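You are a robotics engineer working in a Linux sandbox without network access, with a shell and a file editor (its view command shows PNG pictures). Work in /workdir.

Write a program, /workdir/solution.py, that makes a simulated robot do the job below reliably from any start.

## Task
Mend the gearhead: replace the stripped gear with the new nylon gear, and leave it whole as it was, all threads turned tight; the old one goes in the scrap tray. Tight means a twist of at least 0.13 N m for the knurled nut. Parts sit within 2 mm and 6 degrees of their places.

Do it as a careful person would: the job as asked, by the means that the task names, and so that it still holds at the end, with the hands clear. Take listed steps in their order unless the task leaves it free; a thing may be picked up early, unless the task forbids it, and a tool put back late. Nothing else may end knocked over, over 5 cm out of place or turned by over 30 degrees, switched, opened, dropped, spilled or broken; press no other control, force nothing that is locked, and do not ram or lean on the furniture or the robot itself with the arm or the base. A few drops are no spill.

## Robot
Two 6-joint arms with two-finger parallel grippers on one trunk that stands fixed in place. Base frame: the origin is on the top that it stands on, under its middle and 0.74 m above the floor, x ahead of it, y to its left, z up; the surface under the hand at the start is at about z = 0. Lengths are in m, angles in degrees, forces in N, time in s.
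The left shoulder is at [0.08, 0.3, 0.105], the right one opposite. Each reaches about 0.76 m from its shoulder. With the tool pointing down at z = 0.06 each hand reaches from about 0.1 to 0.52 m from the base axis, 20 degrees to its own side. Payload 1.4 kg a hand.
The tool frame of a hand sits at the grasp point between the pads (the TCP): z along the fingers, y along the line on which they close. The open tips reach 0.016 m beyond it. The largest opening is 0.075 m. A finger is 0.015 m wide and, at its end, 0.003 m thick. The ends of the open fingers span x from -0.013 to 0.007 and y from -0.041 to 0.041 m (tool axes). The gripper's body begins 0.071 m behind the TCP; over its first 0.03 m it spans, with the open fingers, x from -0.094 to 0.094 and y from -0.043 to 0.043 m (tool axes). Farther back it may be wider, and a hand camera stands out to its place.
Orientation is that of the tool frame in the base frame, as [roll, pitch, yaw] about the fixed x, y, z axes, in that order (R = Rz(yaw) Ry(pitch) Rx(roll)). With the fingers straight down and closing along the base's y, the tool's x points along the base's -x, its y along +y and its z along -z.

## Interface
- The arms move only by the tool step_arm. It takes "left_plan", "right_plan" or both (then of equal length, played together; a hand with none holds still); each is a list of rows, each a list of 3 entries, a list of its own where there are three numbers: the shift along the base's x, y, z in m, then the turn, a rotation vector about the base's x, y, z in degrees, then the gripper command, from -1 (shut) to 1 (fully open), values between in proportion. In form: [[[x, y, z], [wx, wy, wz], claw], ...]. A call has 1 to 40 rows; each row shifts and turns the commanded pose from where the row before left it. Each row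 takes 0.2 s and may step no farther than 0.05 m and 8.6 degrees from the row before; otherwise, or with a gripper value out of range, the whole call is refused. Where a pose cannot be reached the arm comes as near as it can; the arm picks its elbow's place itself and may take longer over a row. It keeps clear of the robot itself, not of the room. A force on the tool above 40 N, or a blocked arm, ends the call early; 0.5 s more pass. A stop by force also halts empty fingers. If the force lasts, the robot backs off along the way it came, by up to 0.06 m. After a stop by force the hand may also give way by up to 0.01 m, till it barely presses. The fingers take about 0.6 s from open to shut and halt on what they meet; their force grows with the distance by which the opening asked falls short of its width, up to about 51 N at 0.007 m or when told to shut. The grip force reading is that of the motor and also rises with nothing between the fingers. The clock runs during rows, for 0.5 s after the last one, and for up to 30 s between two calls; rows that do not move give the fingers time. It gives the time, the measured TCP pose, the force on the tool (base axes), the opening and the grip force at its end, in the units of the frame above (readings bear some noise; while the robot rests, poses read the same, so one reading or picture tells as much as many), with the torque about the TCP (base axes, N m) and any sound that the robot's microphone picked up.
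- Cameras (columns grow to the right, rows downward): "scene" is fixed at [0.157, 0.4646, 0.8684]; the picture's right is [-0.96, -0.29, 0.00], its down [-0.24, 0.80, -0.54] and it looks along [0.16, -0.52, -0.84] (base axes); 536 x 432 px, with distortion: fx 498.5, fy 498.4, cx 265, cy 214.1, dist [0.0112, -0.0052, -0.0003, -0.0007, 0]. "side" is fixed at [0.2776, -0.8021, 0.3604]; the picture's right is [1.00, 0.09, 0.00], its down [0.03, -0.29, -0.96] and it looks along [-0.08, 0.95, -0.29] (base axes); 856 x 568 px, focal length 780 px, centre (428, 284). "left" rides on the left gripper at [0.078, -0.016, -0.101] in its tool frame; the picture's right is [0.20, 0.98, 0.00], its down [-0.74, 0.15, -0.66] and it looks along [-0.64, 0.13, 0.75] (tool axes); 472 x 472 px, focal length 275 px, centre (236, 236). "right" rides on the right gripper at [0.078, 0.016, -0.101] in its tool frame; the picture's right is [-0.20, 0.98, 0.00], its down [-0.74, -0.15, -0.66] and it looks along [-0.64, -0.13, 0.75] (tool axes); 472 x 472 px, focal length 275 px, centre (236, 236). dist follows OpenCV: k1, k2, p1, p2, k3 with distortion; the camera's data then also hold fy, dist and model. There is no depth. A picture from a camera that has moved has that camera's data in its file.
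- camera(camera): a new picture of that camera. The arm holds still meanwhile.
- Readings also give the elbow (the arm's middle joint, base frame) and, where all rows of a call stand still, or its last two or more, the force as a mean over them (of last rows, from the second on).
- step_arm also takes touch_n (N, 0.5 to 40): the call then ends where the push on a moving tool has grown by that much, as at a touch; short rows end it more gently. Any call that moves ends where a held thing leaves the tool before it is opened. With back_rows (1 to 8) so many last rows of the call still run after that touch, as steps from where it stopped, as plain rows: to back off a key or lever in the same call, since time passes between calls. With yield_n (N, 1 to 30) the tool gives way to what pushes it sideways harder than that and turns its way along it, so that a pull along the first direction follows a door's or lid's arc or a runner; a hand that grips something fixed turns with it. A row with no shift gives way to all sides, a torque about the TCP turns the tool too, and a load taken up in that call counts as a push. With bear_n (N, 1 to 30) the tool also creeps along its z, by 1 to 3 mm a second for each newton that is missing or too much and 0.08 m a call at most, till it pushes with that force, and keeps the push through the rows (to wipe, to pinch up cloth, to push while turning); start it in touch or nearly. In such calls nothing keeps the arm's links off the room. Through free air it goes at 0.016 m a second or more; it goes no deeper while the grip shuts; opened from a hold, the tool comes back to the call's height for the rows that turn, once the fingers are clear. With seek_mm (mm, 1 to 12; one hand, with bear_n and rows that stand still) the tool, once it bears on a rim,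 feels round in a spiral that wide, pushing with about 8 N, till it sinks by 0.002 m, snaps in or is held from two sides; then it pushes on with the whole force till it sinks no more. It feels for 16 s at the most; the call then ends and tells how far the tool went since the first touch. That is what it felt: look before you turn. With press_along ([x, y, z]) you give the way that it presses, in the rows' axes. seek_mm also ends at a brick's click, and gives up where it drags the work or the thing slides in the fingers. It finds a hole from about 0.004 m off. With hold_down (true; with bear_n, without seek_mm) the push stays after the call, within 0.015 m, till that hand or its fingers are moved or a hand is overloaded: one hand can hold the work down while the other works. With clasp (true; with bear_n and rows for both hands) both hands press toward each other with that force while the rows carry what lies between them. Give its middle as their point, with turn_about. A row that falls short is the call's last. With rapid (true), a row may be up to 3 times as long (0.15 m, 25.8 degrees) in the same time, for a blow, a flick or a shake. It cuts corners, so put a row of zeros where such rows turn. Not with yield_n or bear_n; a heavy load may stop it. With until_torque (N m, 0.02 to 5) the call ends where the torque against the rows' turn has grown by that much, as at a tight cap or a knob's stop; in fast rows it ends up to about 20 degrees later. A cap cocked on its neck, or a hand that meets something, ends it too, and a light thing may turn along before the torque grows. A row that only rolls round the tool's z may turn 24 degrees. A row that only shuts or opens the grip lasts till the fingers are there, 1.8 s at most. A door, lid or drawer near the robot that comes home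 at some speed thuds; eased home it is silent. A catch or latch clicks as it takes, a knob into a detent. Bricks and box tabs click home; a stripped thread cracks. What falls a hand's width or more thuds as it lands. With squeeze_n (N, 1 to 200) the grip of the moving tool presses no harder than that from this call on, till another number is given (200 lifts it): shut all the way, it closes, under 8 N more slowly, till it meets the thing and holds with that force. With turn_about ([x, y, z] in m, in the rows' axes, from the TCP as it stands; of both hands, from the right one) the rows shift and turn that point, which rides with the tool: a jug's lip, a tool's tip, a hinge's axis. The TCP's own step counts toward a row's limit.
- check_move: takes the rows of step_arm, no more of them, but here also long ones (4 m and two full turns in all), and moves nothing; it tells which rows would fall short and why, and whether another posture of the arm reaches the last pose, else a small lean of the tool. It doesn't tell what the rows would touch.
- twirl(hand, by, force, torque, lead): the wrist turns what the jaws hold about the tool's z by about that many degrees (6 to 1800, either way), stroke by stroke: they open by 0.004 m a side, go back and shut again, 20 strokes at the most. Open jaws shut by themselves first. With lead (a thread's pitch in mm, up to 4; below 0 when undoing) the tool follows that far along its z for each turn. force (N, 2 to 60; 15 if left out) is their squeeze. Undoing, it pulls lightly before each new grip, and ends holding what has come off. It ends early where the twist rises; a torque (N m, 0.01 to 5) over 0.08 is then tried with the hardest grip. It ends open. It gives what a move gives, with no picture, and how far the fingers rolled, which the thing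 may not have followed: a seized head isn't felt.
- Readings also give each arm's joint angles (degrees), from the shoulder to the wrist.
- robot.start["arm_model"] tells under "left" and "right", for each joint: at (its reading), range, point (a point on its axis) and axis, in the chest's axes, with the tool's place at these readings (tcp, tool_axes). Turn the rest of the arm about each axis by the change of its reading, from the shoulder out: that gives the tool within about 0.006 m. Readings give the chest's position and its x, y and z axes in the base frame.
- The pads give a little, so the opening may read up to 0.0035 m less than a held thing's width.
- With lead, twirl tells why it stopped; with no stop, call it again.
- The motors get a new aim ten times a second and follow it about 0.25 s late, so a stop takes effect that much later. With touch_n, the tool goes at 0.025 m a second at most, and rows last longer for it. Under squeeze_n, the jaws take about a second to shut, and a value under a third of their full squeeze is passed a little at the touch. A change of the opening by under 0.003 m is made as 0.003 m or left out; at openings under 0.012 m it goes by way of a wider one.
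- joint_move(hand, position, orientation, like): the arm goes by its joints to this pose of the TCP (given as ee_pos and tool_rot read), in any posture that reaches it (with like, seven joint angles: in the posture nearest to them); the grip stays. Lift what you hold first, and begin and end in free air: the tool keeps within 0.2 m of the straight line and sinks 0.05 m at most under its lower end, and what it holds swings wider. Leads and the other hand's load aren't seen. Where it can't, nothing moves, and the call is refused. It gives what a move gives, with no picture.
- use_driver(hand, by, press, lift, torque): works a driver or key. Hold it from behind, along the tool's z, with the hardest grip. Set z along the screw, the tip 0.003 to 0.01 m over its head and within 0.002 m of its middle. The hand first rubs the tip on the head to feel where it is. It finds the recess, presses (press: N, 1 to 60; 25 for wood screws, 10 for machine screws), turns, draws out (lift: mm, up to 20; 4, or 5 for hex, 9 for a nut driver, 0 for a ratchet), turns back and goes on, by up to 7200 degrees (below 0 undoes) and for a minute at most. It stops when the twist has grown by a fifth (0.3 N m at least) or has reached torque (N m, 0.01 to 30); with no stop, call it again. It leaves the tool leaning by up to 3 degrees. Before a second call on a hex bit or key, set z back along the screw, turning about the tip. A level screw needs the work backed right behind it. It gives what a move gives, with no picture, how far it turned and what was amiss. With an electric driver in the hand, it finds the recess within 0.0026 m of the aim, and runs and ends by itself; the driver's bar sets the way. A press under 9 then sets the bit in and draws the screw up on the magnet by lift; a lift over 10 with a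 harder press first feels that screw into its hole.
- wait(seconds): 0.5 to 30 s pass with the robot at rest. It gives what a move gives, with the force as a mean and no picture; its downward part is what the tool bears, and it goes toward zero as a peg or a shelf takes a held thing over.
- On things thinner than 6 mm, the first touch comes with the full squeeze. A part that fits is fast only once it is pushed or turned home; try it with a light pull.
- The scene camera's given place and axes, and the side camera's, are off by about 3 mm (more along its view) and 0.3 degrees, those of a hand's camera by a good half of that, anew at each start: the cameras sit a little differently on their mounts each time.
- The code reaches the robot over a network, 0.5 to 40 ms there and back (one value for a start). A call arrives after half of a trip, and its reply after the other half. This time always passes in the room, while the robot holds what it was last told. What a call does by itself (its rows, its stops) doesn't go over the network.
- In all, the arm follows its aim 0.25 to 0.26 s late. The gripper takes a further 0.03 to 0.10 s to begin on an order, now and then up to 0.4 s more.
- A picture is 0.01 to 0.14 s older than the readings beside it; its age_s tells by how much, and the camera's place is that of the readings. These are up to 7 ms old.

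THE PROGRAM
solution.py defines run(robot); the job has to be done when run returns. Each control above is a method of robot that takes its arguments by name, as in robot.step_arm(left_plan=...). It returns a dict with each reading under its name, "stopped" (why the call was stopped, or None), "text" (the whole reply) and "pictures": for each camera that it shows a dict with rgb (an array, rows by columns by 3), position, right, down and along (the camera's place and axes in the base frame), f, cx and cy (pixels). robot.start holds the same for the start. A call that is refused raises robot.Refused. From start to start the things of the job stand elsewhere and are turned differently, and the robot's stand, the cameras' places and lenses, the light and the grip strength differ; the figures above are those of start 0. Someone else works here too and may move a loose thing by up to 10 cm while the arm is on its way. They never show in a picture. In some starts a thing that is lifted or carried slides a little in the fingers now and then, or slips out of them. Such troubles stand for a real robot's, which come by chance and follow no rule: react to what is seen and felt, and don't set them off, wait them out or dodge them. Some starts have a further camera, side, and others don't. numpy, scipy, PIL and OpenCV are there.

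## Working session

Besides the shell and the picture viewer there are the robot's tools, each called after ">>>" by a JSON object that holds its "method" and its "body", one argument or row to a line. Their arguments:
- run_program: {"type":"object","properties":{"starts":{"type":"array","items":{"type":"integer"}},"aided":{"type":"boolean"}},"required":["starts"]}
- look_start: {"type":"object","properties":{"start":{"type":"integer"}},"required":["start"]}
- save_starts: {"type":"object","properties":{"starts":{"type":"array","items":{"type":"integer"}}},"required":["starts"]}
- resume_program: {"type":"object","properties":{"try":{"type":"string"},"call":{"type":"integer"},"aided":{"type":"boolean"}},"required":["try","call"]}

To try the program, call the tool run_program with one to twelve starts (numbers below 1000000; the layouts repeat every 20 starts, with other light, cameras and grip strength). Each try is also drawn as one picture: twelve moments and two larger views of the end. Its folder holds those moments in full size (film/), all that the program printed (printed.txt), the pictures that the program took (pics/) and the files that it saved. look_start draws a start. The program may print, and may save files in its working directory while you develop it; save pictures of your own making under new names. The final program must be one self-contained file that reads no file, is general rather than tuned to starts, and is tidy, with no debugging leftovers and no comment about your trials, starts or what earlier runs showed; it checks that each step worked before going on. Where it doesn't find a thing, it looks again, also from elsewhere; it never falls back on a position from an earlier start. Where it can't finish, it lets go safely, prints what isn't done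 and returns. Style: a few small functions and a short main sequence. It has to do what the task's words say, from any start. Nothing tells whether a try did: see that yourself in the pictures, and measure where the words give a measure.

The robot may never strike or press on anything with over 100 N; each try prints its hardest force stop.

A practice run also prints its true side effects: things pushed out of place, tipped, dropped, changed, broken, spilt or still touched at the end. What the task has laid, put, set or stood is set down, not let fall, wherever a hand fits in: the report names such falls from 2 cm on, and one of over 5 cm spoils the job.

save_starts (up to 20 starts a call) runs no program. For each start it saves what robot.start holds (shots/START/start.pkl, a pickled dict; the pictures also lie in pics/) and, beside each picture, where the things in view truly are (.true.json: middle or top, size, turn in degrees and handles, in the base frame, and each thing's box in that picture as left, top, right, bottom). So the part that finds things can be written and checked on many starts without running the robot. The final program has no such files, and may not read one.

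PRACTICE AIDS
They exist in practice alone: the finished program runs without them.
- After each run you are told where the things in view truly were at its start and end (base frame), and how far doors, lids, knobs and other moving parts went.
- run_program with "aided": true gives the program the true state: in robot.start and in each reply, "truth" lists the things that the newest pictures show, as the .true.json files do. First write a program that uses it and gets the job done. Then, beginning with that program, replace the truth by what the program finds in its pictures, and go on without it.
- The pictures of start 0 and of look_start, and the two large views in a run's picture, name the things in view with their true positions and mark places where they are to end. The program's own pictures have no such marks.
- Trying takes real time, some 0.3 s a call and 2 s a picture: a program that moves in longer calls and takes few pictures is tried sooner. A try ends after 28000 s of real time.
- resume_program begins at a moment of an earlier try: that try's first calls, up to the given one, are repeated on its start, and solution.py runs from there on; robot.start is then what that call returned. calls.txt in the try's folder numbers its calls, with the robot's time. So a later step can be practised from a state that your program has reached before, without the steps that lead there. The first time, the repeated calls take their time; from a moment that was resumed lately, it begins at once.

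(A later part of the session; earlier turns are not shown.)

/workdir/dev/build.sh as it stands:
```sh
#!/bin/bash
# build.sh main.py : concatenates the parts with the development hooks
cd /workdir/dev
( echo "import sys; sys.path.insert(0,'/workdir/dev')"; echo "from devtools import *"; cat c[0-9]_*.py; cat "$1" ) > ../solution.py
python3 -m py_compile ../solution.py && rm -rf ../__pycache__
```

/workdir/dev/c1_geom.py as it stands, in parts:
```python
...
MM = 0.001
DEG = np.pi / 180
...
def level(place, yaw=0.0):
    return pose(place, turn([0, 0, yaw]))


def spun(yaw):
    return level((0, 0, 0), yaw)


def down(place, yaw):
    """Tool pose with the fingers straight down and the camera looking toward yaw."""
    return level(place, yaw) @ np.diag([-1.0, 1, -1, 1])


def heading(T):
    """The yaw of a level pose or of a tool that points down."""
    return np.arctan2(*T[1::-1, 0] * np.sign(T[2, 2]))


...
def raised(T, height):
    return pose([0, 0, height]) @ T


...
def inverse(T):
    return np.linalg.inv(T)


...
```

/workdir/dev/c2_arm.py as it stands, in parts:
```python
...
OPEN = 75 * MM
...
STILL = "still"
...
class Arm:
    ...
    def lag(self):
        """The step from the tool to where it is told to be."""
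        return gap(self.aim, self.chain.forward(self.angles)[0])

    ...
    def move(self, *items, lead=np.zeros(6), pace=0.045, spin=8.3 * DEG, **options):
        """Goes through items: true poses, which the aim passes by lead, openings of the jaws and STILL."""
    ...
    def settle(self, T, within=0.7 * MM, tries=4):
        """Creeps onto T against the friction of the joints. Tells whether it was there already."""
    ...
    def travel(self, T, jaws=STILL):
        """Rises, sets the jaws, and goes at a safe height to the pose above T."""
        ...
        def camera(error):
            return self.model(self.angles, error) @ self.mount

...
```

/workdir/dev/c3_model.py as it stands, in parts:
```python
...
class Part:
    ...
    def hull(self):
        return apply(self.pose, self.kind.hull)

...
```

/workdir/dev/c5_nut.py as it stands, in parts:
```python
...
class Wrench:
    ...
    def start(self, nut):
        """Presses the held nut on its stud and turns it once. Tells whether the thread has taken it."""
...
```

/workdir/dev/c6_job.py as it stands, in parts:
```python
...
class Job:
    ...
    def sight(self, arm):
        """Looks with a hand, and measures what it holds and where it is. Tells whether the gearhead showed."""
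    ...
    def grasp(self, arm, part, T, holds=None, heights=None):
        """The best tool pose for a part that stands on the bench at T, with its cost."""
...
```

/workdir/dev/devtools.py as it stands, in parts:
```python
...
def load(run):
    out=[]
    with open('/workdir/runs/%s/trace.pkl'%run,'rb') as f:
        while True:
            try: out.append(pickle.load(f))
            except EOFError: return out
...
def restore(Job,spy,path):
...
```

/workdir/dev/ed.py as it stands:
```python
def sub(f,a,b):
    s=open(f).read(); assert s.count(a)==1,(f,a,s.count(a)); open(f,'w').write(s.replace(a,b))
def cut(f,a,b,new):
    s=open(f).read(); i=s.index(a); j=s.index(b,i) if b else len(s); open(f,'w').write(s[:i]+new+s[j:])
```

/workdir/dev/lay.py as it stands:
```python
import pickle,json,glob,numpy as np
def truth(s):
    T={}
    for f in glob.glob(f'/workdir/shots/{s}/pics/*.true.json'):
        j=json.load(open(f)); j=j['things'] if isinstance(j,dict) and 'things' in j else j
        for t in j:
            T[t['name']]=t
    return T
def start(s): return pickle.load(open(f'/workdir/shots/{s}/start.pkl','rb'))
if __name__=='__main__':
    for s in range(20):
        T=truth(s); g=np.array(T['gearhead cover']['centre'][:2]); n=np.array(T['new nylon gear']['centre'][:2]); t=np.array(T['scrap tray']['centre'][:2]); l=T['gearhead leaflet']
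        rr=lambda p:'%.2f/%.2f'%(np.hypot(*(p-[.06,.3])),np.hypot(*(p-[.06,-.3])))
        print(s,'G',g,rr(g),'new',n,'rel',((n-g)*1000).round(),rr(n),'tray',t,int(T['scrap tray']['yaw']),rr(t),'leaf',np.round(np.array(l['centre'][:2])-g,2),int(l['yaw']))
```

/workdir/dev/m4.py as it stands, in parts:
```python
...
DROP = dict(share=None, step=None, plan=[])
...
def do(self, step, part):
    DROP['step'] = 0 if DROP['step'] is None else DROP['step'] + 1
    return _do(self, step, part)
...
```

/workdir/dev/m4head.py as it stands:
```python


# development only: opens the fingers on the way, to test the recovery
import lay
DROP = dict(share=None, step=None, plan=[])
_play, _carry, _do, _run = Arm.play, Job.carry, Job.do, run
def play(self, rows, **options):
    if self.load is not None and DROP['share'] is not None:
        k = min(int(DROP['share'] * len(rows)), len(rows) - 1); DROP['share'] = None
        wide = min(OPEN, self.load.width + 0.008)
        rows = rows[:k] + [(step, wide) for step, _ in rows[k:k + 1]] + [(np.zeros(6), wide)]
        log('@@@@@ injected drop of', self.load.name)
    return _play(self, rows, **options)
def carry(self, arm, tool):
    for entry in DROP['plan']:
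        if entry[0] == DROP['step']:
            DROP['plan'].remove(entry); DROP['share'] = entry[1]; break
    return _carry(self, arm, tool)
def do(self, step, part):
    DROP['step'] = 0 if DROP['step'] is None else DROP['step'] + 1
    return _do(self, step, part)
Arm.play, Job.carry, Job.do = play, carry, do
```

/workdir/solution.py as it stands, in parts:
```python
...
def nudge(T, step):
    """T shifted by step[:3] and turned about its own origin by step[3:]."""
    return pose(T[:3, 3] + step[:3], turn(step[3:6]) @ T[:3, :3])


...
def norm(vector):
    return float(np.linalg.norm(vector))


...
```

```bash
cd /workdir; ls runs/031_start164/fits | grep lies | head -3; grep -v 'locate\|# at\|camera' runs/031_start164/log.txt | awk '/injected/{f=1} f' | cut -c1-180 | head -90
```

```text
252_lies.jpg
266_lies.jpg
296_lies.jpg
@@@@@ injected drop of cover
238 step r n5 d[ 43.5 -49.1  27.5] w[-0.   0.5  0.2] g65.8  -> t389/1035 [315.4 -51.7 125.3] F [-0.2, 0.2, 1.1] Mz -0.02 o65.7 gf0 
     truth: gearhead cover [392, -31, 19] t178 y-142
  # MISHAP the cover has slipped from the fingers
239 step r n1 d[0. 0. 0.] w[0. 0. 0.] g75.0  -> t390/1037 [315.9 -51.8 125.3] F [0.04, 0.35, 0.21] Mz 0.01 o74.9 gf0 
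     truth: gearhead cover [393, -31, 16] t177 y-140
240 step r n3 d[-1.2  3.   0.8] w[ 0.2 -0.2 -0.1] g75.0  -> t392/1038 [315.7 -50.5 126.6] F [-0.8, -0.9, 0.3] Mz -0.01 o74.9 gf0 
241 step r n3 d[-0.5 -0.8  0. ] w[-0.2  0.1 -0.3] g75.0  -> t393/1042 [316.1 -50.8 126.8] F [-1.1, -2.0, -1.3] Mz 0.01 o74.9 gf0 
     truth: brass gear [270, 49, 31] t0 y-90 | stripped gear [270, 21, 39] t0 y-90
  # search cover 0.02 0.4936507
  # search cover 0.13 0.99966675
  # cover share 0.33 n 48 [ 0.3 -0.8 -0.   0.1  0.1  3. ] [401.812 -35.066  -0.002] -49.82781595253677
243 step r n5 d[ 0.7 16.  -0.9] w[ 1.1  1.  55.8] g75.0  -> t394/1045 [316.6 -34.5 124.3] F [1.0, 1.9, 1.1] Mz -0.03 o74.9 gf0 
245 step r n5 d[-1.   0.9  1. ] w[ -1.2  -0.9 -50. ] g75.0  -> t396/1051 [314.2 -33.2 127.1] F [-3.7, -3.3, -2.4] Mz 0.04 o74.9 gf0 
247 step r n5 d[0.3 1.3 0. ] w[ -0.4  -1.1 -50.1] g75.0  -> t398/1056 [314.2 -32.2 127.8] F [-0.5, 0.1, 0.4] Mz 0.03 o74.9 gf0 
249 step r n5 d[ 0.8  1.1 -0.5] w[ -1.4  -0.1 -50. ] g75.0  -> t399/1060 [315.2 -30.2 124.5] F [3.3, 2.7, 1.4] Mz 0.02 o74.9 gf0 
251 step r n5 d[ 0.8 -0.4 -1.1] w[ -1.3  -0.8 -49.9] g75.0  -> t401/1065 [316.3 -30.3 123.2] F [3.5, 3.0, 1.4] Mz 0.04 o74.9 gf0 
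  # LIES cover score 0.89 [396. -36.   6.] tilt 8 views 5
  # pinch 0.82 [397.32 -39.18  32.73] [ 0.07  0.2  -0.98] 0.06 0.0
253 step r n9 d[ -63.  -290.4   -0. ] w[ 2.3  1.1 45.5] g75.0  -> t407/1078 [ 255.9 -321.2  124.7] F [2.1, 0.3, 0.8] Mz -0.05 o74.9 gf0 
254 step l n10 d[ 124.4 -370.7   -1.4] w[-3.8 -6.2 30.2] g75.0  -> t410/1082 [382.4 -36.1 124.7] F [-3.5, 3.8, -1.8] Mz -0.02 o74.9 gf0 
  # search cover 0.02 0.99966675
  # cover share 0.41 n 64 [ 0.5  0.1 -0.  -0.2  0.4 -4.6] [400.547 -34.767  -0.017] 129.73839028665677
  # search cover 0.13 0.99966675
  # cover share 0.41 n 65 [ 0.4  0.8  0.  -0.4  0.4 -5.2] [400.548 -34.812   0.015] 129.7045311408281
256 step l n10 d[-124.8  370.6    1.5] w[  3.9   6.1 -30.2] g75.0  -> t413/1088 [257.2 331.3 122.4] F [2.1, 0.0, 2.2] Mz 0.06 o74.9 gf0 
257 step r n9 d[142.4 287.7  -0.6] w[ -1.6  -2.  -53.5] g75.0  -> t415/1092 [397.2 -34.1 124.6] F [-4.1, -3.2, -2.8] Mz 0.06 o74.9 gf0 
259 step r n5 d[-0.8  0.5  0.5] w[ 2.4 -6.9 49.8] g75.0  -> t417/1095 [396.8 -35.  123.5] F [0.8, -0.3, 0.6] Mz 0.0 o74.9 gf0 
261 step r n5 d[-0.8 -0.8  0.6] w[-4.3 -3.6 49.7] g75.0  -> t418/1099 [394.4 -34.8 125.4] F [-5.5, -4.2, -2.7] Mz -0.03 o74.9 gf0 
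263 step r n5 d[-0.2 -1.7 -0.3] w[-4.1 -3.9 49.8] g75.0  -> t420/1103 [395.9 -36.5 122.9] F [4.2, 4.9, 1.8] Mz -0.05 o74.9 gf0 
265 step r n5 d[ 0.9 -1.4  0.2] w[-6.2  3.7 49.8] g75.0  -> t422/1108 [398.  -37.4 121.6] F [2.5, 2.7, 2.3] Mz -0.04 o74.9 gf0 
  # LIES cover score 1.09 [397. -37.   4.] tilt 4 views 5
  # pinch 0.28 [397.43 -37.41  30.93] [ 0.03  0.07 -1.  ] 0.06 0.0
267 step r n7 d[-1.3  2.   0.1] w[ 12.2   2.2 -97.9] g73.0  -> t427/1119 [393.7 -35.3 126.2] F [-3.1, -1.6, -2.7] Mz -0.01 o74.9 gf0 
269 step r n2 d[ -0.7  -1.  -59.8] w[-3.1  4.9 -0.3] g73.0  -> t428/1123 [393.  -36.3  68.2] F [4.1, 4.2, 2.2] Mz -0.02 o74.9 gf0 
271 step r n3 d[ -0.5  -0.  -32.8] w[-0.3  0.2  0. ] g73.0  -> t430/1126 [392.8 -35.8  35.6] F [-3.1, -2.9, -2.3] Mz -0.03 o74.9 gf0 
272 step r n1 d[-0.5 -0.1 -3.2] w[ 0.  -0.1  0. ] g73.0  -> t430/1127 [392.4 -36.1  32.5] F [1.6, 0.1, 1.4] Mz -0.02 o74.9 gf0 
  # take [-0.22  0.16 -1.11]
273 step r n2 d[0. 0. 0.] w[0. 0. 0.] g0.0  -> t432/1130 [392.7 -36.   31.2] F [2.67, 1.86, 1.28] Mz 0.01 o58.1 gf50 
275 step r n10 d[ 0.7 -0.1 45. ] w[0. 0. 0.] g0.0  -> t434/1136 [393.3 -35.9  68. ] F [-1.6, -1.9, -2.2] Mz 0.01 o58.1 gf50 
     truth: gearhead cover [394, -31, 53] t176 y-140
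  # carry [73.98 73.98 65.52 64.87 64.15 63.35 62.5  61.61 60.69]
276 step r n9 d[-19.  -67.8 -13.9] w[ 4.3 -3.  50.8] g0.0  -> t437/1142 [ 371.8 -105.1   53. ] F [2.7, 1.8, -2.2] Mz -0.03 o58.1 gf50 
     truth: gearhead cover [371, -97, 39] t179 y-90
  # spot [ 380. -104.    0.] 0 525
278 step r n1 d[  2.2  -0.3 -19.1] w[ 1.1 -1.1 -0.2] g0.0  -> t438/1145 [ 373.9 -105.8   36.2] F [1.5, 1.2, -2.1] Mz -0.02 o58.1 gf51 
     truth: gearhead cover [374, -98, 22] t178 y-90
279 step r n1 d[-0.1  0.2 -3. ] w[-0.1 -0.1 -0. ] g0.0  -> t439/1146 [ 373.7 -104.7   34.1] F [4.6, 3.1, -2.3] Mz 0.03 o58.1 gf50 
     truth: gearhead cover [374, -98, 20] t178 y-90
280 step r n1 d[-0.3  0.1 -3. ] w[-0.2  0.  -0. ] g0.0  -> t439/1147 [ 374.  -106.5   31.8] F [2.5, 2.0, -0.1] Mz 0.0 o58.1 gf50 
     truth: gearhead cover [374, -99, 18] t178 y-90
281 step r n1 d[-0.1  0.5 -3. ] w[-0.2  0.   0. ] g0.0  -> t440/1149 [ 373.2 -105.5   31.3] F [1.1, -0.9, 0.0] Mz 0.05 o58.1 gf51 
282 step r n1 d[-0.1  0.7 -3. ] w[-0.1  0.1  0. ] g0.0  -> t441/1150 [ 373.2 -105.5   31.2] F [1.3, 0.5, 1.8] Mz 0.0 o58.1 gf50 
283 step r n1 d[ 0.5 -1.5  4.9] w[ 0.3 -0.4 -0.1] g0.0  -> t442/1151 [ 374.  -106.3   31.5] F [-0.7, -0.4, -0.6] Mz 0.05 o58.1 gf50 
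  # set down 5.65
284 step r n3 d[ 0.4 -0.1 29.9] w[0. 0. 0.] g68.1  -> t443/1153 [ 376.2 -105.1   60.6] F [-1.4, 0.2, -1.4] Mz -0.01 o68.0 gf0 
     truth: gearhead cover [376, -98, 16] t177 y-89
285 step r n4 d[ -0.8 -17.1  60.9] w[-8.4  1.3  0.4] g75.0  -> t444/1155 [ 374.7 -120.3  123.3] F [2.2, 1.5, 0.9] Mz -0.01 o74.9 gf0 
  # search cover 0.02 0.99966675
  # cover share 0.41 n 64 [  0.1  -0.6   0.    0.   -0.1 -14.6] [ 382.35  -101.522    0.026] -178.83891622601226
  # search cover 0.13 0.99966675
  # cover share 0.40 n 63 [-0.2  1.   0.  -0.4 -0.1 18.4] [ 382.372 -101.587    0.047] -178.94425817772583
287 step r n5 d[ 1.3 15.9 -0.5] w[ 0.8  0.5 41.1] g75.0  -> t447/1158 [ 377.9 -107.   123. ] F [-2.3, -1.7, -1.7] Mz 0.0 o74.9 gf0 
289 step r n5 d[-0.9  1.8  1. ] w[ -1.3  -0.8 -49.7] g75.0  -> t448/1162 [ 375.8 -103.9  126.4] F [1.6, 0.9, 0.7] Mz 0.05 o74.9 gf0 
291 step r n5 d[ 0.   2.  -0.1] w[ -0.3  -1.2 -50.2] g75.0  -> t450/1165 [ 375.7 -102.   126.8] F [1.8, 0.8, 2.0] Mz 0.04 o74.9 gf0 
293 step r n5 d[ 1.1  0.6 -0.5] w[ -1.3   0.3 -50. ] g75.0  -> t452/1168 [ 377.6 -100.8  123.5] F [2.9, 1.6, 1.6] Mz 0.09 o74.9 gf0 
295 step r n5 d[ 0.8 -0.8 -1.3] w[ -1.4  -0.7 -50. ] g75.0  -> t453/1171 [ 377.6 -101.8  122.5] F [0.9, 1.7, 1.8] Mz 0.05 o74.9 gf0 
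  # LIES cover score 1.06 [ 382. -104.    3.] tilt 2 views 5
  # pinch 0.36 [ 382.38 -102.6    29.58] [-0.   -0.04 -1.  ] 0.06 0.0
297 step r n10 d[-0.   0.3  1.9] w[  0.5   3.6 160. ] g73.0  -> t459/1182 [ 379.8 -102.2  123.4] F [1.7, 0.4, -0.2] Mz -0.02 o74.9 gf0 
299 step r n2 d[ -4.7  -0.3 -58.5] w[-0.4  0.   0.5] g73.0  -> t460/1185 [ 375.  -102.3   66.4] F [-1.2, -0.8, 0.1] Mz -0.01 o74.9 gf0 
301 step r n3 d[  0.9   0.1 -32.8] w[ 0.   0.2 -0.1] g73.0  -> t462/1188 [ 374.5 -102.    36.9] F [0.5, 0.8, 1.3] Mz 0.01 o74.9 gf0 
302 step r n1 d[ 0.8  0.2 -5.5] w[-0.1  0.3 -0.1] g73.0  -> t462/1189 [ 375.  -102.8   31. ] F [-3.5, -3.3, -0.6] Mz 0.03 o74.9 gf0 
303 step r n1 d[ 0.8  0.2 -1.1] w[ 0.1  0.1 -0. ] g73.0  -> t463/1190 [ 374.9 -102.5   29.5] F [-1.0, -0.3, -0.1] Mz 0.0 o74.9 gf0 
304 step r n1 d[0.8 0.2 0. ] w[ 0.1  0.  -0. ] g73.0  -> t464/1191 [ 375.4 -102.6   28.3] F [-3.7, -2.9, 0.5] Mz -0.02 o74.9 gf0 
  # take [ 0.33 -0.69  1.33]
305 step r n2 d[0. 0. 0.] w[0. 0. 0.] g0.0  -> t465/1192 [ 376.9 -101.7   28.6] F [-1.13, -0.28, 0.01] Mz -0.04 o57.8 gf51 
307 step r n10 d[ 0.7 -0.1 44.9] w[ 0.  0. -0.] g0.0  -> t468/1198 [ 377.4 -101.8   63.3] F [0.8, 0.1, -2.5] Mz 0.02 o57.8 gf51 
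     truth: gearhead cover [377, -98, 50] t176 y-89
  # carry [62.77 62.77]
308 step r n2 d[-3.1  0.4 -9.6] w[ 2.2 -0.4 -1.2] g0.0  -> t468/1200 [ 373.1 -100.3   54.9] F [2.7, 2.3, -2.1] Mz 0.02 o57.8 gf51 
     truth: gearhead cover [372, -96, 42] t178 y-89
  # spot [ 380. -104.    0.] 0 525
310 step r n1 d[  1.   -2.5 -21.2] w[ 0.7 -0.9 -0.7] g0.0  -> t469/1203 [ 374.  -103.3   35. ] F [2.9, 2.3, -2.4] Mz 0.01 o57.8 gf51 
     truth: gearhead cover [373, -99, 22] t179 y-90
311 step r n1 d[-0.1  0.3 -3. ] w[-0.3 -0.   0.1] g0.0  -> t470/1204 [ 373.3 -102.9   33.1] F [-0.8, -0.6, -1.3] Mz 0.02 o57.8 gf51 
     truth: gearhead cover [373, -100, 21] t179 y-90
312 step r n1 d[-0.   0.7 -3. ] w[-0.2 -0.   0.2] g0.0  -> t471/1205 [ 374.5 -103.1   32.4] F [0.8, 0.5, -1.6] Mz -0.01 o57.8 gf51 
     truth: gearhead cover [374, -99, 20] t179 y-90
313 step r n1 d[-0.5  0.3 -3. ] w[-0.3  0.1  0.2] g0.0  -> t472/1207 [ 373.8 -101.8   30.4] F [-0.7, -0.2, -2.2] Mz 0.02 o57.8 gf51 
```

View /workdir/runs/031_start164/fits/296_lies.jpg

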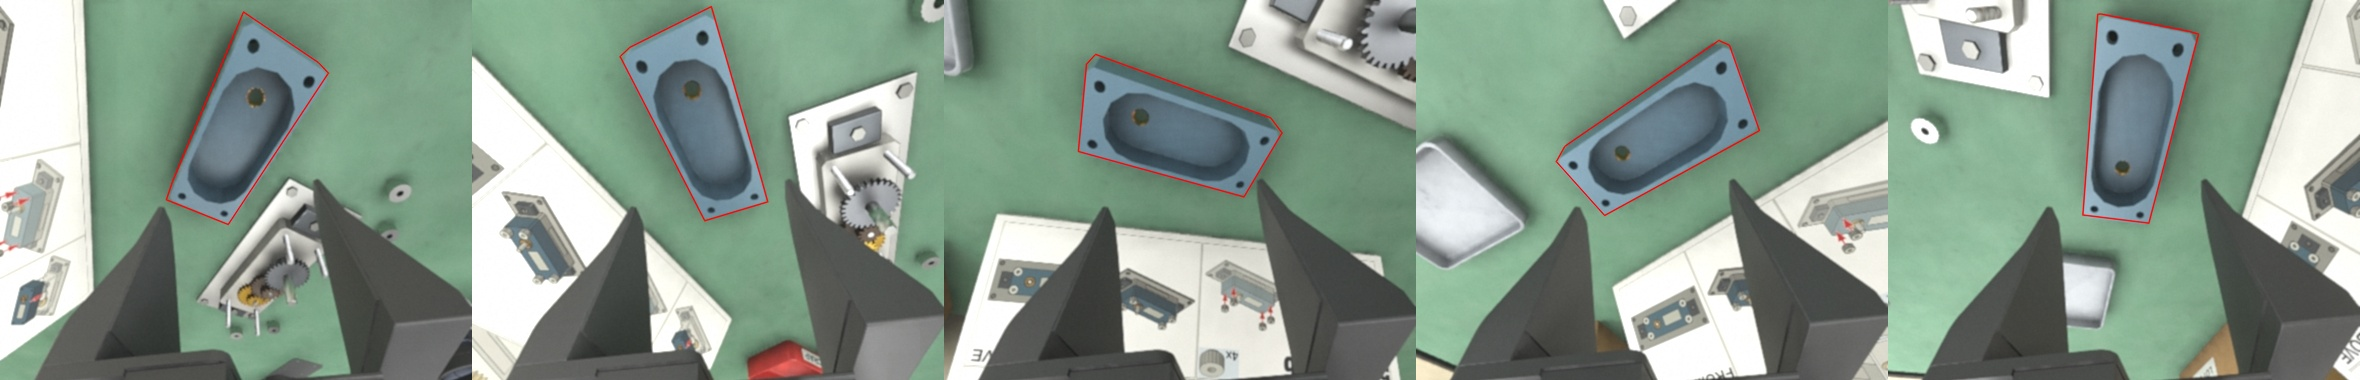

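```bash
cd /workdir/dev; mkdir -p old/v9; cp c0_head.txt c[1-7]_*.py old/v9/; cat > exp_flip.sh <<'EOF'
#!/bin/bash
# exp_flip.sh SQUEEZE
cd /workdir/dev
cat m4head.py > m4.py
cat >> m4.py <<EOT
class Done(Exception): pass
_park = Job.park
def park(self, arm, taker=None):
    _park(self, arm, taker); raise Done()
def flip(job, arm, part, squeeze):
    END, L = 0.048, 0.116
    part.pose = level(part.hull().mean(0) * [1, 1, 0], heading(part.pose))
    ends = [[job.grasp(arm, part, part.pose, [inverse(spun(grip) @ down((side * END, 0, 0.026), 0))]) for side in (sign, -sign)]
            for grip in part.kind.grips for sign in (1, -1)]
    log([[round(c, 2) for c, _ in pair] for pair in ends])
    (_, start), (_, end) = min(ends, key=lambda pair: pair[0][0] + pair[1][0])
    log('start', start[:3, 3], 'end', end[:3, 3], 'heading', heading(start) / DEG)
    arm.travel(start, OPEN); job.sight(arm)
    arm.move(raised(start, 0.004), lead=arm.lag(), pace=0.02); arm.settle(start, MM, 3)
    arm.move(0.0, STILL, squeeze_n=squeeze)
    for z in (0.03, 0.06, 0.09, L): arm.move(raised(start, z), pace=0.01, lead=arm.lag()); job.robot.camera(camera='side' if 'side' in job.robot.start['pictures'] else 'scene')
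    for a in np.arange(10, 91, 10) * DEG:
        s = min(1, 1.2 * np.sin(a))
        arm.move(raised(start + s * (end - start), L * np.cos(a) - 0.012 * (1 - np.sin(a))), pace=0.01)
        job.robot.camera(camera='side' if 'side' in job.robot.start['pictures'] else 'scene')
    arm.move(OPEN, raised(end, 0.04), squeeze_n=200)
    arm.travel(end); job.sight(arm)
def run(robot):
    spy = Spy(robot); job = restore(Job, spy, '031_start164/cp04')
    spy.old = load('031_start164')[CNT[0] + 1:284 + 1]
    DROP['plan'] = [(0, .4)]; Job.park = park
    _free = Job.free_spot
    n = [0]
    def park2(self, arm, taker=None):
        _park(self, arm, taker)
        if CNT[0] >= 284: raise Done()
    Job.park = park2
    try: job.do(job.take_off, job.cover)
    except Done: pass
    try: flip(job, job.active, job.cover, $1)
    except Trouble as t: log('TROUBLE', t)
EOT
bash build.sh m4.py
EOF
bash exp_flip.sh 6
```

```text
(no output)
```

>>> {"method": "resume_program", "body": {
  "try": "031_start164",
  "call": 284,
  "aided": true
}}

```text
start 164: the program ran to its end; ended at 477 s after 35 calls; force stops 0; side effects: none; picture: runs/032_start164/film.png
truly, at the start (base frame, m): gearhead cover middle [0.27, 0.02, 0.041], turned -90.0 degrees; new nylon gear middle [0.093, 0.002, 0.008], turned 99.0 degrees; output gear middle [0.27, -0.01, 0.051], turned -90.0 degrees; knurled nut middle [0.25, 0.079, 0.06], turned -90.0 degrees; knurled nut middle [0.29, 0.079, 0.06], turned -90.0 degrees; knurled nut middle [0.25, -0.039, 0.06], turned -90.0 degrees; knurled nut middle [0.289, -0.039, 0.06], turned -90.0 degrees; scrap top [0.38, 0.342, 0.004], turned -61.0 degrees; scrap tray middle [0.38, 0.342, 0.018], turned -61.0 degrees; parts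 tray middle [0.34, -0.31, 0.01], turned -90.0 degrees; taped stock carton middle [0.645, -0.43, 0.055], turned -94.0 degrees; gearhead leaflet middle [0.573, -0.016, 0.133], turned -79.0 degrees
truly, at the end (base frame, m): gearhead cover middle [0.377, -0.143, 0.068], turned -90.0 degrees; brass gear middle [0.27, 0.049, 0.031], turned -90.0 degrees; new nylon gear middle [0.093, 0.002, 0.008], turned 99.0 degrees; output gear middle [0.27, -0.01, 0.051], turned -90.0 degrees; knurled nut middle [0.231, 0.165, 0.007], turned 115.0 degrees; knurled nut middle [0.19, 0.126, 0.007], turned 38.0 degrees; knurled nut middle [0.222, -0.123, 0.007], turned 44.0 degrees; knurled nut middle [0.189, -0.083, 0.007], turned 123.0 degrees; stripped gear middle [0.27, 0.021, 0.039], turned -90.0 degrees; scrap top [0.38, 0.342, 0.004], turned -61.0 degrees; scrap tray middle [0.38, 0.342, 0.018], turned -61.0 degrees; parts tray middle [0.34, -0.31, 0.01], turned -90.0 degrees; gearhead leaflet middle [0.573, -0.016, 0.133], turned -79.0 degrees; taped stock carton middle [0.645, -0.43, 0.055], turned -94.0 degrees
The cover has slipped from the fingers; trying again
```

```bash
cd /workdir; grep -v 'locate\|# at' runs/032_start164/log.txt | awk '/^284 /{f=1} f' | cut -c1-260
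```

```text
284 step r n3 d[ 0.4 -0.1 29.9] w[0. 0. 0.] g68.1  -> t443/1050 [ 376.2 -105.1   60.6] F [-1.4, 0.2, -1.4] Mz -0.01 o68.0 gf0 
     truth: gearhead cover [376, -98, 16] t177 y-89
[[np.float64(0.18), np.float64(0.23)], [np.float64(0.23), np.float64(0.18)], [np.float64(0.4), inf], [inf, np.float64(0.4)]]
start [ 0.38  -0.057  0.026] end [ 0.38  -0.153  0.026] heading 90.20197779770845
285 step r n4 d[-0.  48.4 61.3] w[-7.2 -0.6  0.4] g75.0  -> t455/1064 [376.7 -55.8 126.2] F [3.5, 4.5, 1.5] Mz -0.03 o74.9 gf0 
286 camera right
     truth: brass gear [270, 49, 31] t0 y-90 | stripped gear [270, 21, 39] t0 y-90
287 step r n5 d[ -3.1  -0.5 -95.9] w[-1.6  1.8 -0.2] g75.0  -> t457/1068 [374.2 -58.2  31.5] F [-4.3, -2.9, -1.6] Mz 0.04 o74.9 gf0 
288 step r n1 d[ 0.1  1.5 -3.9] w[ 0.1 -0.1  0.3] g75.0  -> t458/1069 [374.4 -54.8  28.2] F [0.6, 0.8, 0.4] Mz 0.0 o74.9 gf0 
289 step r n1 d[-0.2 -0.9 -1.4] w[-0.   0.1  0.1] g75.0  -> t458/1071 [374.5 -55.8  27.2] F [-0.4, -0.3, -0.5] Mz -0.03 o74.9 gf0 
290 step r n2 d[0. 0. 0.] w[0. 0. 0.] g0.0 {'squeeze_n': 6} -> t460/1075 [374.5 -56.1  24.9] F [0.25, 0.15, 0.17] Mz 0.03 o58.4 gf7 
291 step r n4 d[ 0.5 -0.4 31.3] w[ 0.2 -0.  -0.2] g0.0  -> t462/1078 [372.9 -56.9  46.7] F [-0.3, -0.4, -3.9] Mz -0.01 o58.1 gf6 
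     truth: gearhead cover [373, -97, 24] t170 y-90
292 camera side
293 step r n4 d[ 1.8 -0.  39.6] w[ 0.7 -0.7 -0.2] g0.0  -> t463/1083 [376.  -55.   89.2] F [1.1, 1.7, -1.3] Mz 0.01 o58.1 gf5 
     truth: gearhead cover [376, -86, 48] t147 y-90
294 camera side
295 step r n3 d[-0.4 -2.5 27. ] w[ 0.4 -0.5 -0.2] g0.0  -> t464/1087 [375.9 -57.1 114.2] F [-3.0, -1.5, -3.0] Mz 0.02 o58.1 gf5 
     truth: gearhead cover [376, -75, 61] t129 y-89
296 camera side
297 step r n3 d[ 0.3 -0.8 27.4] w[ 2.3 -3.2 -0.1] g0.0  -> t465/1091 [376.3 -57.7 140.2] F [4.7, 3.4, 1.2] Mz 0.03 o58.1 gf5 
     truth: gearhead cover [377, -69, 83] t121 y-85
298 camera side
299 step r n3 d[  0.6 -15.8 -19. ] w[-2.3  3.   0.3] g0.0  -> t467/1096 [375.6 -73.7 126. ] F [2.4, 3.2, -1.6] Mz -0.05 o58.1 gf5 
     truth: gearhead cover [374, -84, 68] t120 y-89
300 camera side
301 step r n2 d[ -0.2 -19.2  -3.2] w[-0.9  1.4  0. ] g0.0  -> t468/1099 [376.5 -90.2 123.3] F [-1.6, -0.2, -1.9] Mz -0.01 o58.1 gf5 
     truth: gearhead cover [375, -99, 65] t119 y-90
302 camera side
303 step r n2 d[ -0.3 -18.1  -6.9] w[ 0.  0. -0.] g0.0  -> t468/1103 [ 376.2 -105.8  124.5] F [1.0, 3.5, 2.7] Mz -0.05 o58.1 gf5 
     truth: gearhead cover [375, -112, 66] t116 y-89
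304 camera side
305 step r n2 d[ -0.4 -16.3 -10.1] w[ 0.  0. -0.] g0.0  -> t469/1107 [ 376.5 -119.8  125.6] F [-0.1, 2.8, 8.8] Mz -0.04 o58.7 gf8 
     truth: gearhead cover [375, -120, 68] t109 y-90
306 camera side
307 step r n2 d[ -0.4 -14.  -13. ] w[ 0.  0. -0.] g0.0  -> t470/1111 [ 376.1 -136.7  118.2] F [0.8, 1.9, 9.1] Mz -0.06 o58.7 gf8 
     truth: gearhead cover [375, -129, 69] t102 y-89
308 camera side
309 step r n2 d[ -0.3  -7.6 -15.4] w[ 0.  0. -0.] g0.0  -> t471/1115 [ 375.2 -155.4  103.2] F [0.8, 1.3, 9.7] Mz 0.01 o58.7 gf9 
     truth: gearhead cover [375, -144, 68] t90 y19
310 camera side
     truth: gearhead cover [375, -144, 68] t90 y11
311 step r n2 d[ -0.3   0.  -17.4] w[-0. -0.  0.] g0.0  -> t472/1119 [ 375.6 -154.7   89.8] F [1.3, 0.4, 9.9] Mz -0.01 o58.7 gf8 
     truth: gearhead cover [376, -144, 68] t90 y28
312 camera side
     truth: gearhead cover [376, -144, 68] t90 y25
313 step r n2 d[ -0.3   0.  -18.9] w[-0. -0.  0.] g0.0  -> t473/1123 [ 376.4 -153.1   71.3] F [-0.2, 0.0, 11.1] Mz -0.02 o58.7 gf8 
     truth: gearhead cover [377, -143, 68] t90 y-30
314 camera side
315 step r n2 d[ -0.3   0.  -19.9] w[-0. -0.  0.] g0.0  -> t474/1127 [ 375.3 -155.4   69.3] F [0.6, 2.6, 25.1] Mz -0.1 o58.7 gf8 
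     truth: gearhead cover [377, -143, 68] t90 y24
316 camera side
317 step r n2 d[ 0.6 -0.1 39.9] w[ 0.  0. -0.] g75.0 {'squeeze_n': 200} -> t475/1131 [ 372.2 -155.1   73.7] F [-4.0, -1.2, -1.3] Mz 0.01 o74.6 gf0 
     truth: gearhead cover [378, -143, 68] t90 y-180
318 step r n4 d[ 0.9 -0.1 59. ] w[ 0.  0. -0.] g75.0  -> t477/1133 [ 377.  -152.2  126.1] F [-0.2, -1.0, -1.3] Mz 0.01 o74.6 gf0 
     truth: gearhead cover [377, -143, 68] t90 y-90
319 camera right
```

View /workdir/runs/032_start164/film.png

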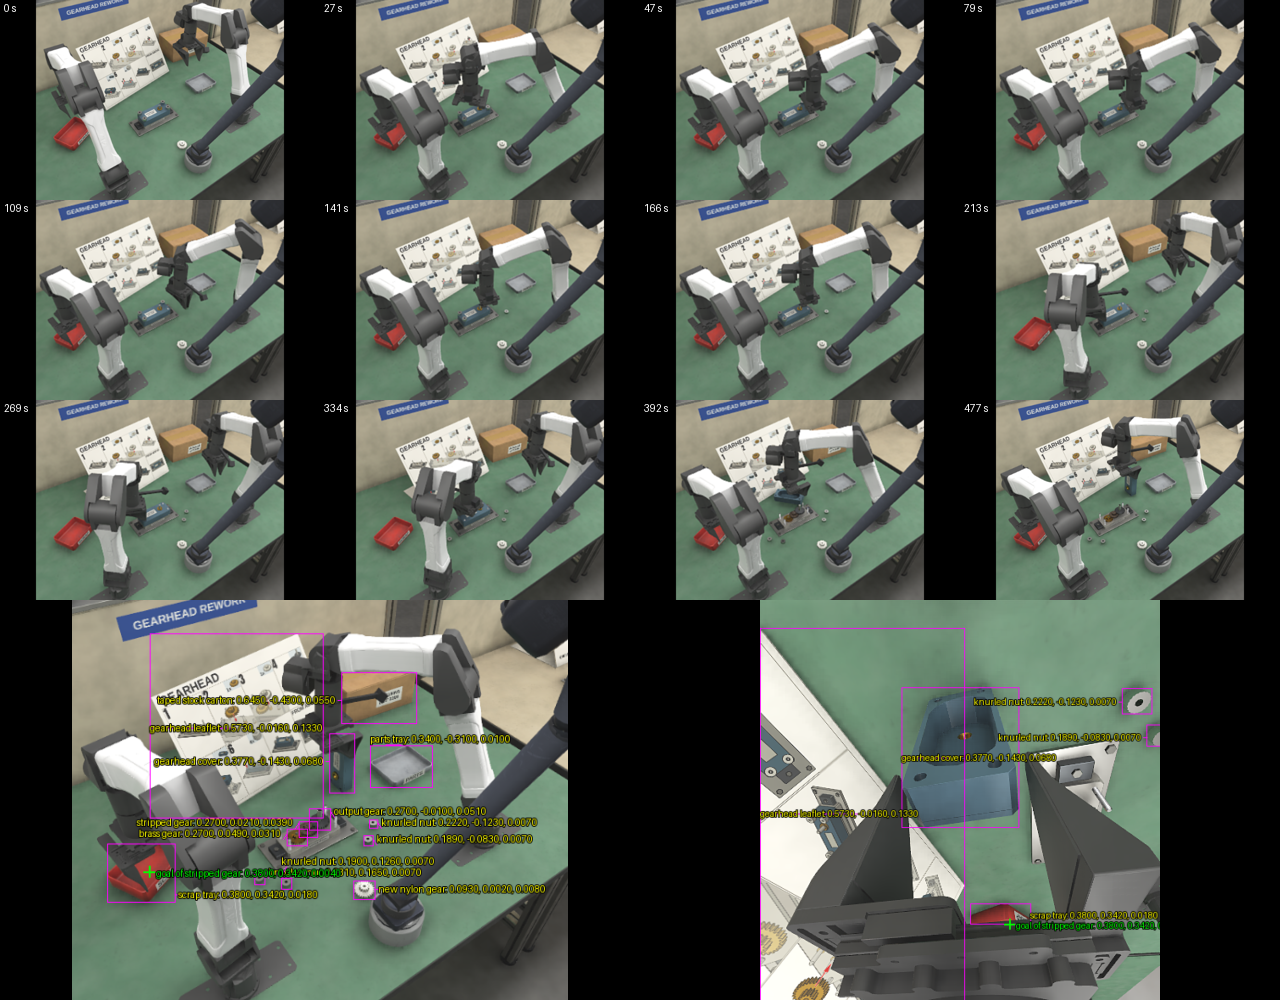

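```bash
cd /workdir/dev; python3 - <<'EOF'
from ed import *
cut('exp_flip.sh','    for z in (0.03,','    arm.move(OPEN, raised(end','''    across = (end - start)[:3, 3]; pitch = np.cross([0, 0, 1], across) / norm(across) * 50 * DEG
    arm.move(raised(start, 0.06), pace=0.012)
    arm.move(nudge(start, np.r_[0, 0, 0.11, pitch]), pace=0.012)
    for a in np.linspace(15, 90, 6) * DEG:
        arm.move(nudge(start, np.r_[across * (np.sin(a) - 0.26) / 0.74 + [0, 0, 0.1 * np.cos(a)], pitch * np.cos(a)]), pace=0.01)
''')
EOF
bash exp_flip.sh 5; tail -32 ../solution.py | head -18
```

```text
def flip(job, arm, part, squeeze):
    END, L = 0.048, 0.116
    part.pose = level(part.hull().mean(0) * [1, 1, 0], heading(part.pose))
    ends = [[job.grasp(arm, part, part.pose, [inverse(spun(grip) @ down((side * END, 0, 0.026), 0))]) for side in (sign, -sign)]
            for grip in part.kind.grips for sign in (1, -1)]
    log([[round(c, 2) for c, _ in pair] for pair in ends])
    (_, start), (_, end) = min(ends, key=lambda pair: pair[0][0] + pair[1][0])
    log('start', start[:3, 3], 'end', end[:3, 3], 'heading', heading(start) / DEG)
    arm.travel(start, OPEN); job.sight(arm)
    arm.move(raised(start, 0.004), lead=arm.lag(), pace=0.02); arm.settle(start, MM, 3)
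    arm.move(0.0, STILL, squeeze_n=squeeze)
    across = (end - start)[:3, 3]; pitch = np.cross([0, 0, 1], across) / norm(across) * 50 * DEG
    arm.move(raised(start, 0.06), pace=0.012)
    arm.move(nudge(start, np.r_[0, 0, 0.11, pitch]), pace=0.012)
    for a in np.linspace(15, 90, 6) * DEG:
        arm.move(nudge(start, np.r_[across * (np.sin(a) - 0.26) / 0.74 + [0, 0, 0.1 * np.cos(a)], pitch * np.cos(a)]), pace=0.01)
    arm.move(OPEN, raised(end, 0.04), squeeze_n=200)
    arm.travel(end); job.sight(arm)
```

>>> {"method": "resume_program", "body": {
  "try": "031_start164",
  "call": 284,
  "aided": true
}}

```text
start 164: the program ran to its end; ended at 473 s after 17 calls; force stops 0; side effects: none; picture: runs/033_start164/film.png
truly, at the start (base frame, m): gearhead cover middle [0.27, 0.02, 0.041], turned -90.0 degrees; new nylon gear middle [0.093, 0.002, 0.008], turned 99.0 degrees; output gear middle [0.27, -0.01, 0.051], turned -90.0 degrees; knurled nut middle [0.25, 0.079, 0.06], turned -90.0 degrees; knurled nut middle [0.29, 0.079, 0.06], turned -90.0 degrees; knurled nut middle [0.25, -0.039, 0.06], turned -90.0 degrees; knurled nut middle [0.289, -0.039, 0.06], turned -90.0 degrees; scrap top [0.38, 0.342, 0.004], turned -61.0 degrees; scrap tray middle [0.38, 0.342, 0.018], turned -61.0 degrees; parts tray middle [0.34, -0.31, 0.01], turned -90.0 degrees; taped stock carton middle [0.645, -0.43, 0.055], turned -94.0 degrees; gearhead leaflet middle [0.573, -0.016, 0.133], turned -79.0 degrees
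truly, at the end (base frame, m): gearhead cover middle [0.373, -0.13, 0.017], turned 90.0 degrees; brass gear middle [0.27, 0.049, 0.031], turned -90.0 degrees; new nylon gear middle [0.093, 0.002, 0.008], turned 99.0 degrees; output gear middle [0.27, -0.01, 0.051], turned -90.0 degrees; knurled nut middle [0.231, 0.165, 0.007], turned 115.0 degrees; knurled nut middle [0.19, 0.126, 0.007], turned 38.0 degrees; knurled nut middle [0.222, -0.123, 0.007], turned 44.0 degrees; knurled nut middle [0.189, -0.083, 0.007], turned 123.0 degrees; stripped gear middle [0.27, 0.021, 0.039], turned -90.0 degrees; scrap top [0.38, 0.342, 0.004], turned -61.0 degrees; scrap tray middle [0.38, 0.342, 0.018], turned -61.0 degrees; parts tray middle [0.34, -0.31, 0.01], turned -90.0 degrees; gearhead leaflet middle [0.573, -0.016, 0.133], turned -79.0 degrees; taped stock carton middle [0.645, -0.43, 0.055], turned -94.0 degrees
The cover has slipped from the fingers; trying again
```

```bash
cd /workdir; grep -v 'locate\|# at' runs/033_start164/log.txt | awk '/^284 /{f=1} f' | cut -c1-220
```

```text
284 step r n3 d[ 0.4 -0.1 29.9] w[0. 0. 0.] g68.1  -> t443/12 [ 376.2 -105.1   60.6] F [-1.4, 0.2, -1.4] Mz -0.01 o68.0 gf0 
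     truth: gearhead cover [376, -98, 16] t177 y-89
[[np.float64(0.18), np.float64(0.23)], [np.float64(0.23), np.float64(0.18)], [np.float64(0.4), inf], [inf, np.float64(0.4)]]
start [ 0.38  -0.057  0.026] end [ 0.38  -0.153  0.026] heading 90.20197779770845
285 step r n4 d[-0.  48.4 61.3] w[-7.2 -0.6  0.4] g75.0  -> t455/22 [375.8 -56.6 126.4] F [-4.9, -3.3, -2.9] Mz 0.03 o74.9 gf0 
286 camera right
287 step r n5 d[ -2.5  -0.6 -96.3] w[-1.6  1.6 -0.2] g75.0  -> t456/25 [375.6 -57.7  32.6] F [1.9, 2.7, 0.2] Mz -0.02 o74.9 gf0 
288 step r n1 d[-1.3  0.7 -4.9] w[-0.1  0.3  0.2] g75.0  -> t457/25 [372.5 -56.4  26. ] F [-4.0, -3.6, -1.6] Mz 0.01 o74.9 gf0 
289 step r n1 d[ 0.8 -0.  -0. ] w[ 0.2 -0.1  0.1] g75.0  -> t458/26 [373.8 -56.3  25.5] F [-0.2, -0.1, -0.7] Mz -0.02 o74.9 gf0 
290 step r n2 d[0. 0. 0.] w[0. 0. 0.] g0.0 {'squeeze_n': 5} -> t460/29 [374.1 -56.8  24.3] F [-1.08, -0.86, -0.05] Mz 0.02 o58.7 gf8 
     truth: gearhead cover [376, -98, 16] t177 y-88
291 step r n6 d[ 1.8 -0.3 62.2] w[ 0.1  0.  -0.1] g0.0  -> t462/32 [375.5 -56.3  79.7] F [-1.6, -1.5, -3.2] Mz -0.06 o58.1 gf5 
     truth: gearhead cover [375, -90, 43] t152 y-91
292 step r n7 d[-0.5  2.1 45.5] w[50.3  0.3 -1.7] g0.0  -> t464/36 [372.2 -57.6 120.8] F [-2.5, 0.2, -3.8] Mz -0.02 o58.1 gf5 
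     truth: gearhead cover [369, -60, 70] t109 y-96
293 step r n2 d[ -0.2   0.1 -13.3] w[-1.7 -0.   0.1] g0.0  -> t465/38 [372.  -54.1 117.9] F [2.3, 1.1, 1.9] Mz -0.02 o57.8 gf5 
     truth: gearhead cover [369, -58, 69] t110 y-95
294 step r n4 d[ -0.6 -31.1  -9.6] w[-5.   0.   0.2] g0.0  -> t466/40 [371.8 -74.2 118.5] F [0.9, 1.1, 4.8] Mz -0.01 o57.8 gf4 
     truth: gearhead cover [370, -70, 69] t104 y-89
295 step r n4 d[ -0.5 -26.9 -15.4] w[-7.9  0.   0.3] g0.0  -> t467/44 [ 371.5 -100.9  110. ] F [-3.6, 0.1, 3.0] Mz -0.02 o58.1 gf5 
     truth: gearhead cover [370, -86, 68] t91 y-90
296 step r n3 d[ -0.4 -20.9 -20.1] w[-10.4  -0.    0.4] g0.0  -> t468/46 [ 372.4 -117.4   93.3] F [1.6, 1.4, 7.2] Mz 0.01 o58.1 gf5 
     truth: gearhead cover [371, -92, 69] t86 y91
297 step r n3 d[ -0.1 -13.4 -23.2] w[-12.1  -0.1   0.4] g0.0  -> t470/48 [ 371.8 -148.8   50.3] F [-2.9, -1.6, -2.5] Mz 0.01 o58.1 gf5 
     truth: gearhead cover [373, -121, 54] t35 y90
298 step r n3 d[  0.2  -4.8 -24.7] w[-13.   -0.1   0.4] g0.0  -> t471/50 [ 372.5 -152.8   25.3] F [2.4, 0.2, -0.7] Mz 0.07 o58.1 gf5 
     truth: gearhead cover [373, -128, 31] t12 y90
299 step r n2 d[ 0.6 -0.1 39.9] w[ 0.  0. -0.] g75.0 {'squeeze_n': 200} -> t472/52 [ 374.3 -152.5   63. ] F [-0.3, -0.1, -0.6] Mz 0.0 o74.9 gf0 
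     truth: gearhead cover [373, -130, 17] t0 y90
300 step r n4 d[ 0.9 -0.1 59. ] w[ 0.  0. -0.] g75.0  -> t473/53 [ 376.2 -151.9  121.9] F [0.8, -0.3, 0.1] Mz 0.01 o74.9 gf0 
301 camera right
```

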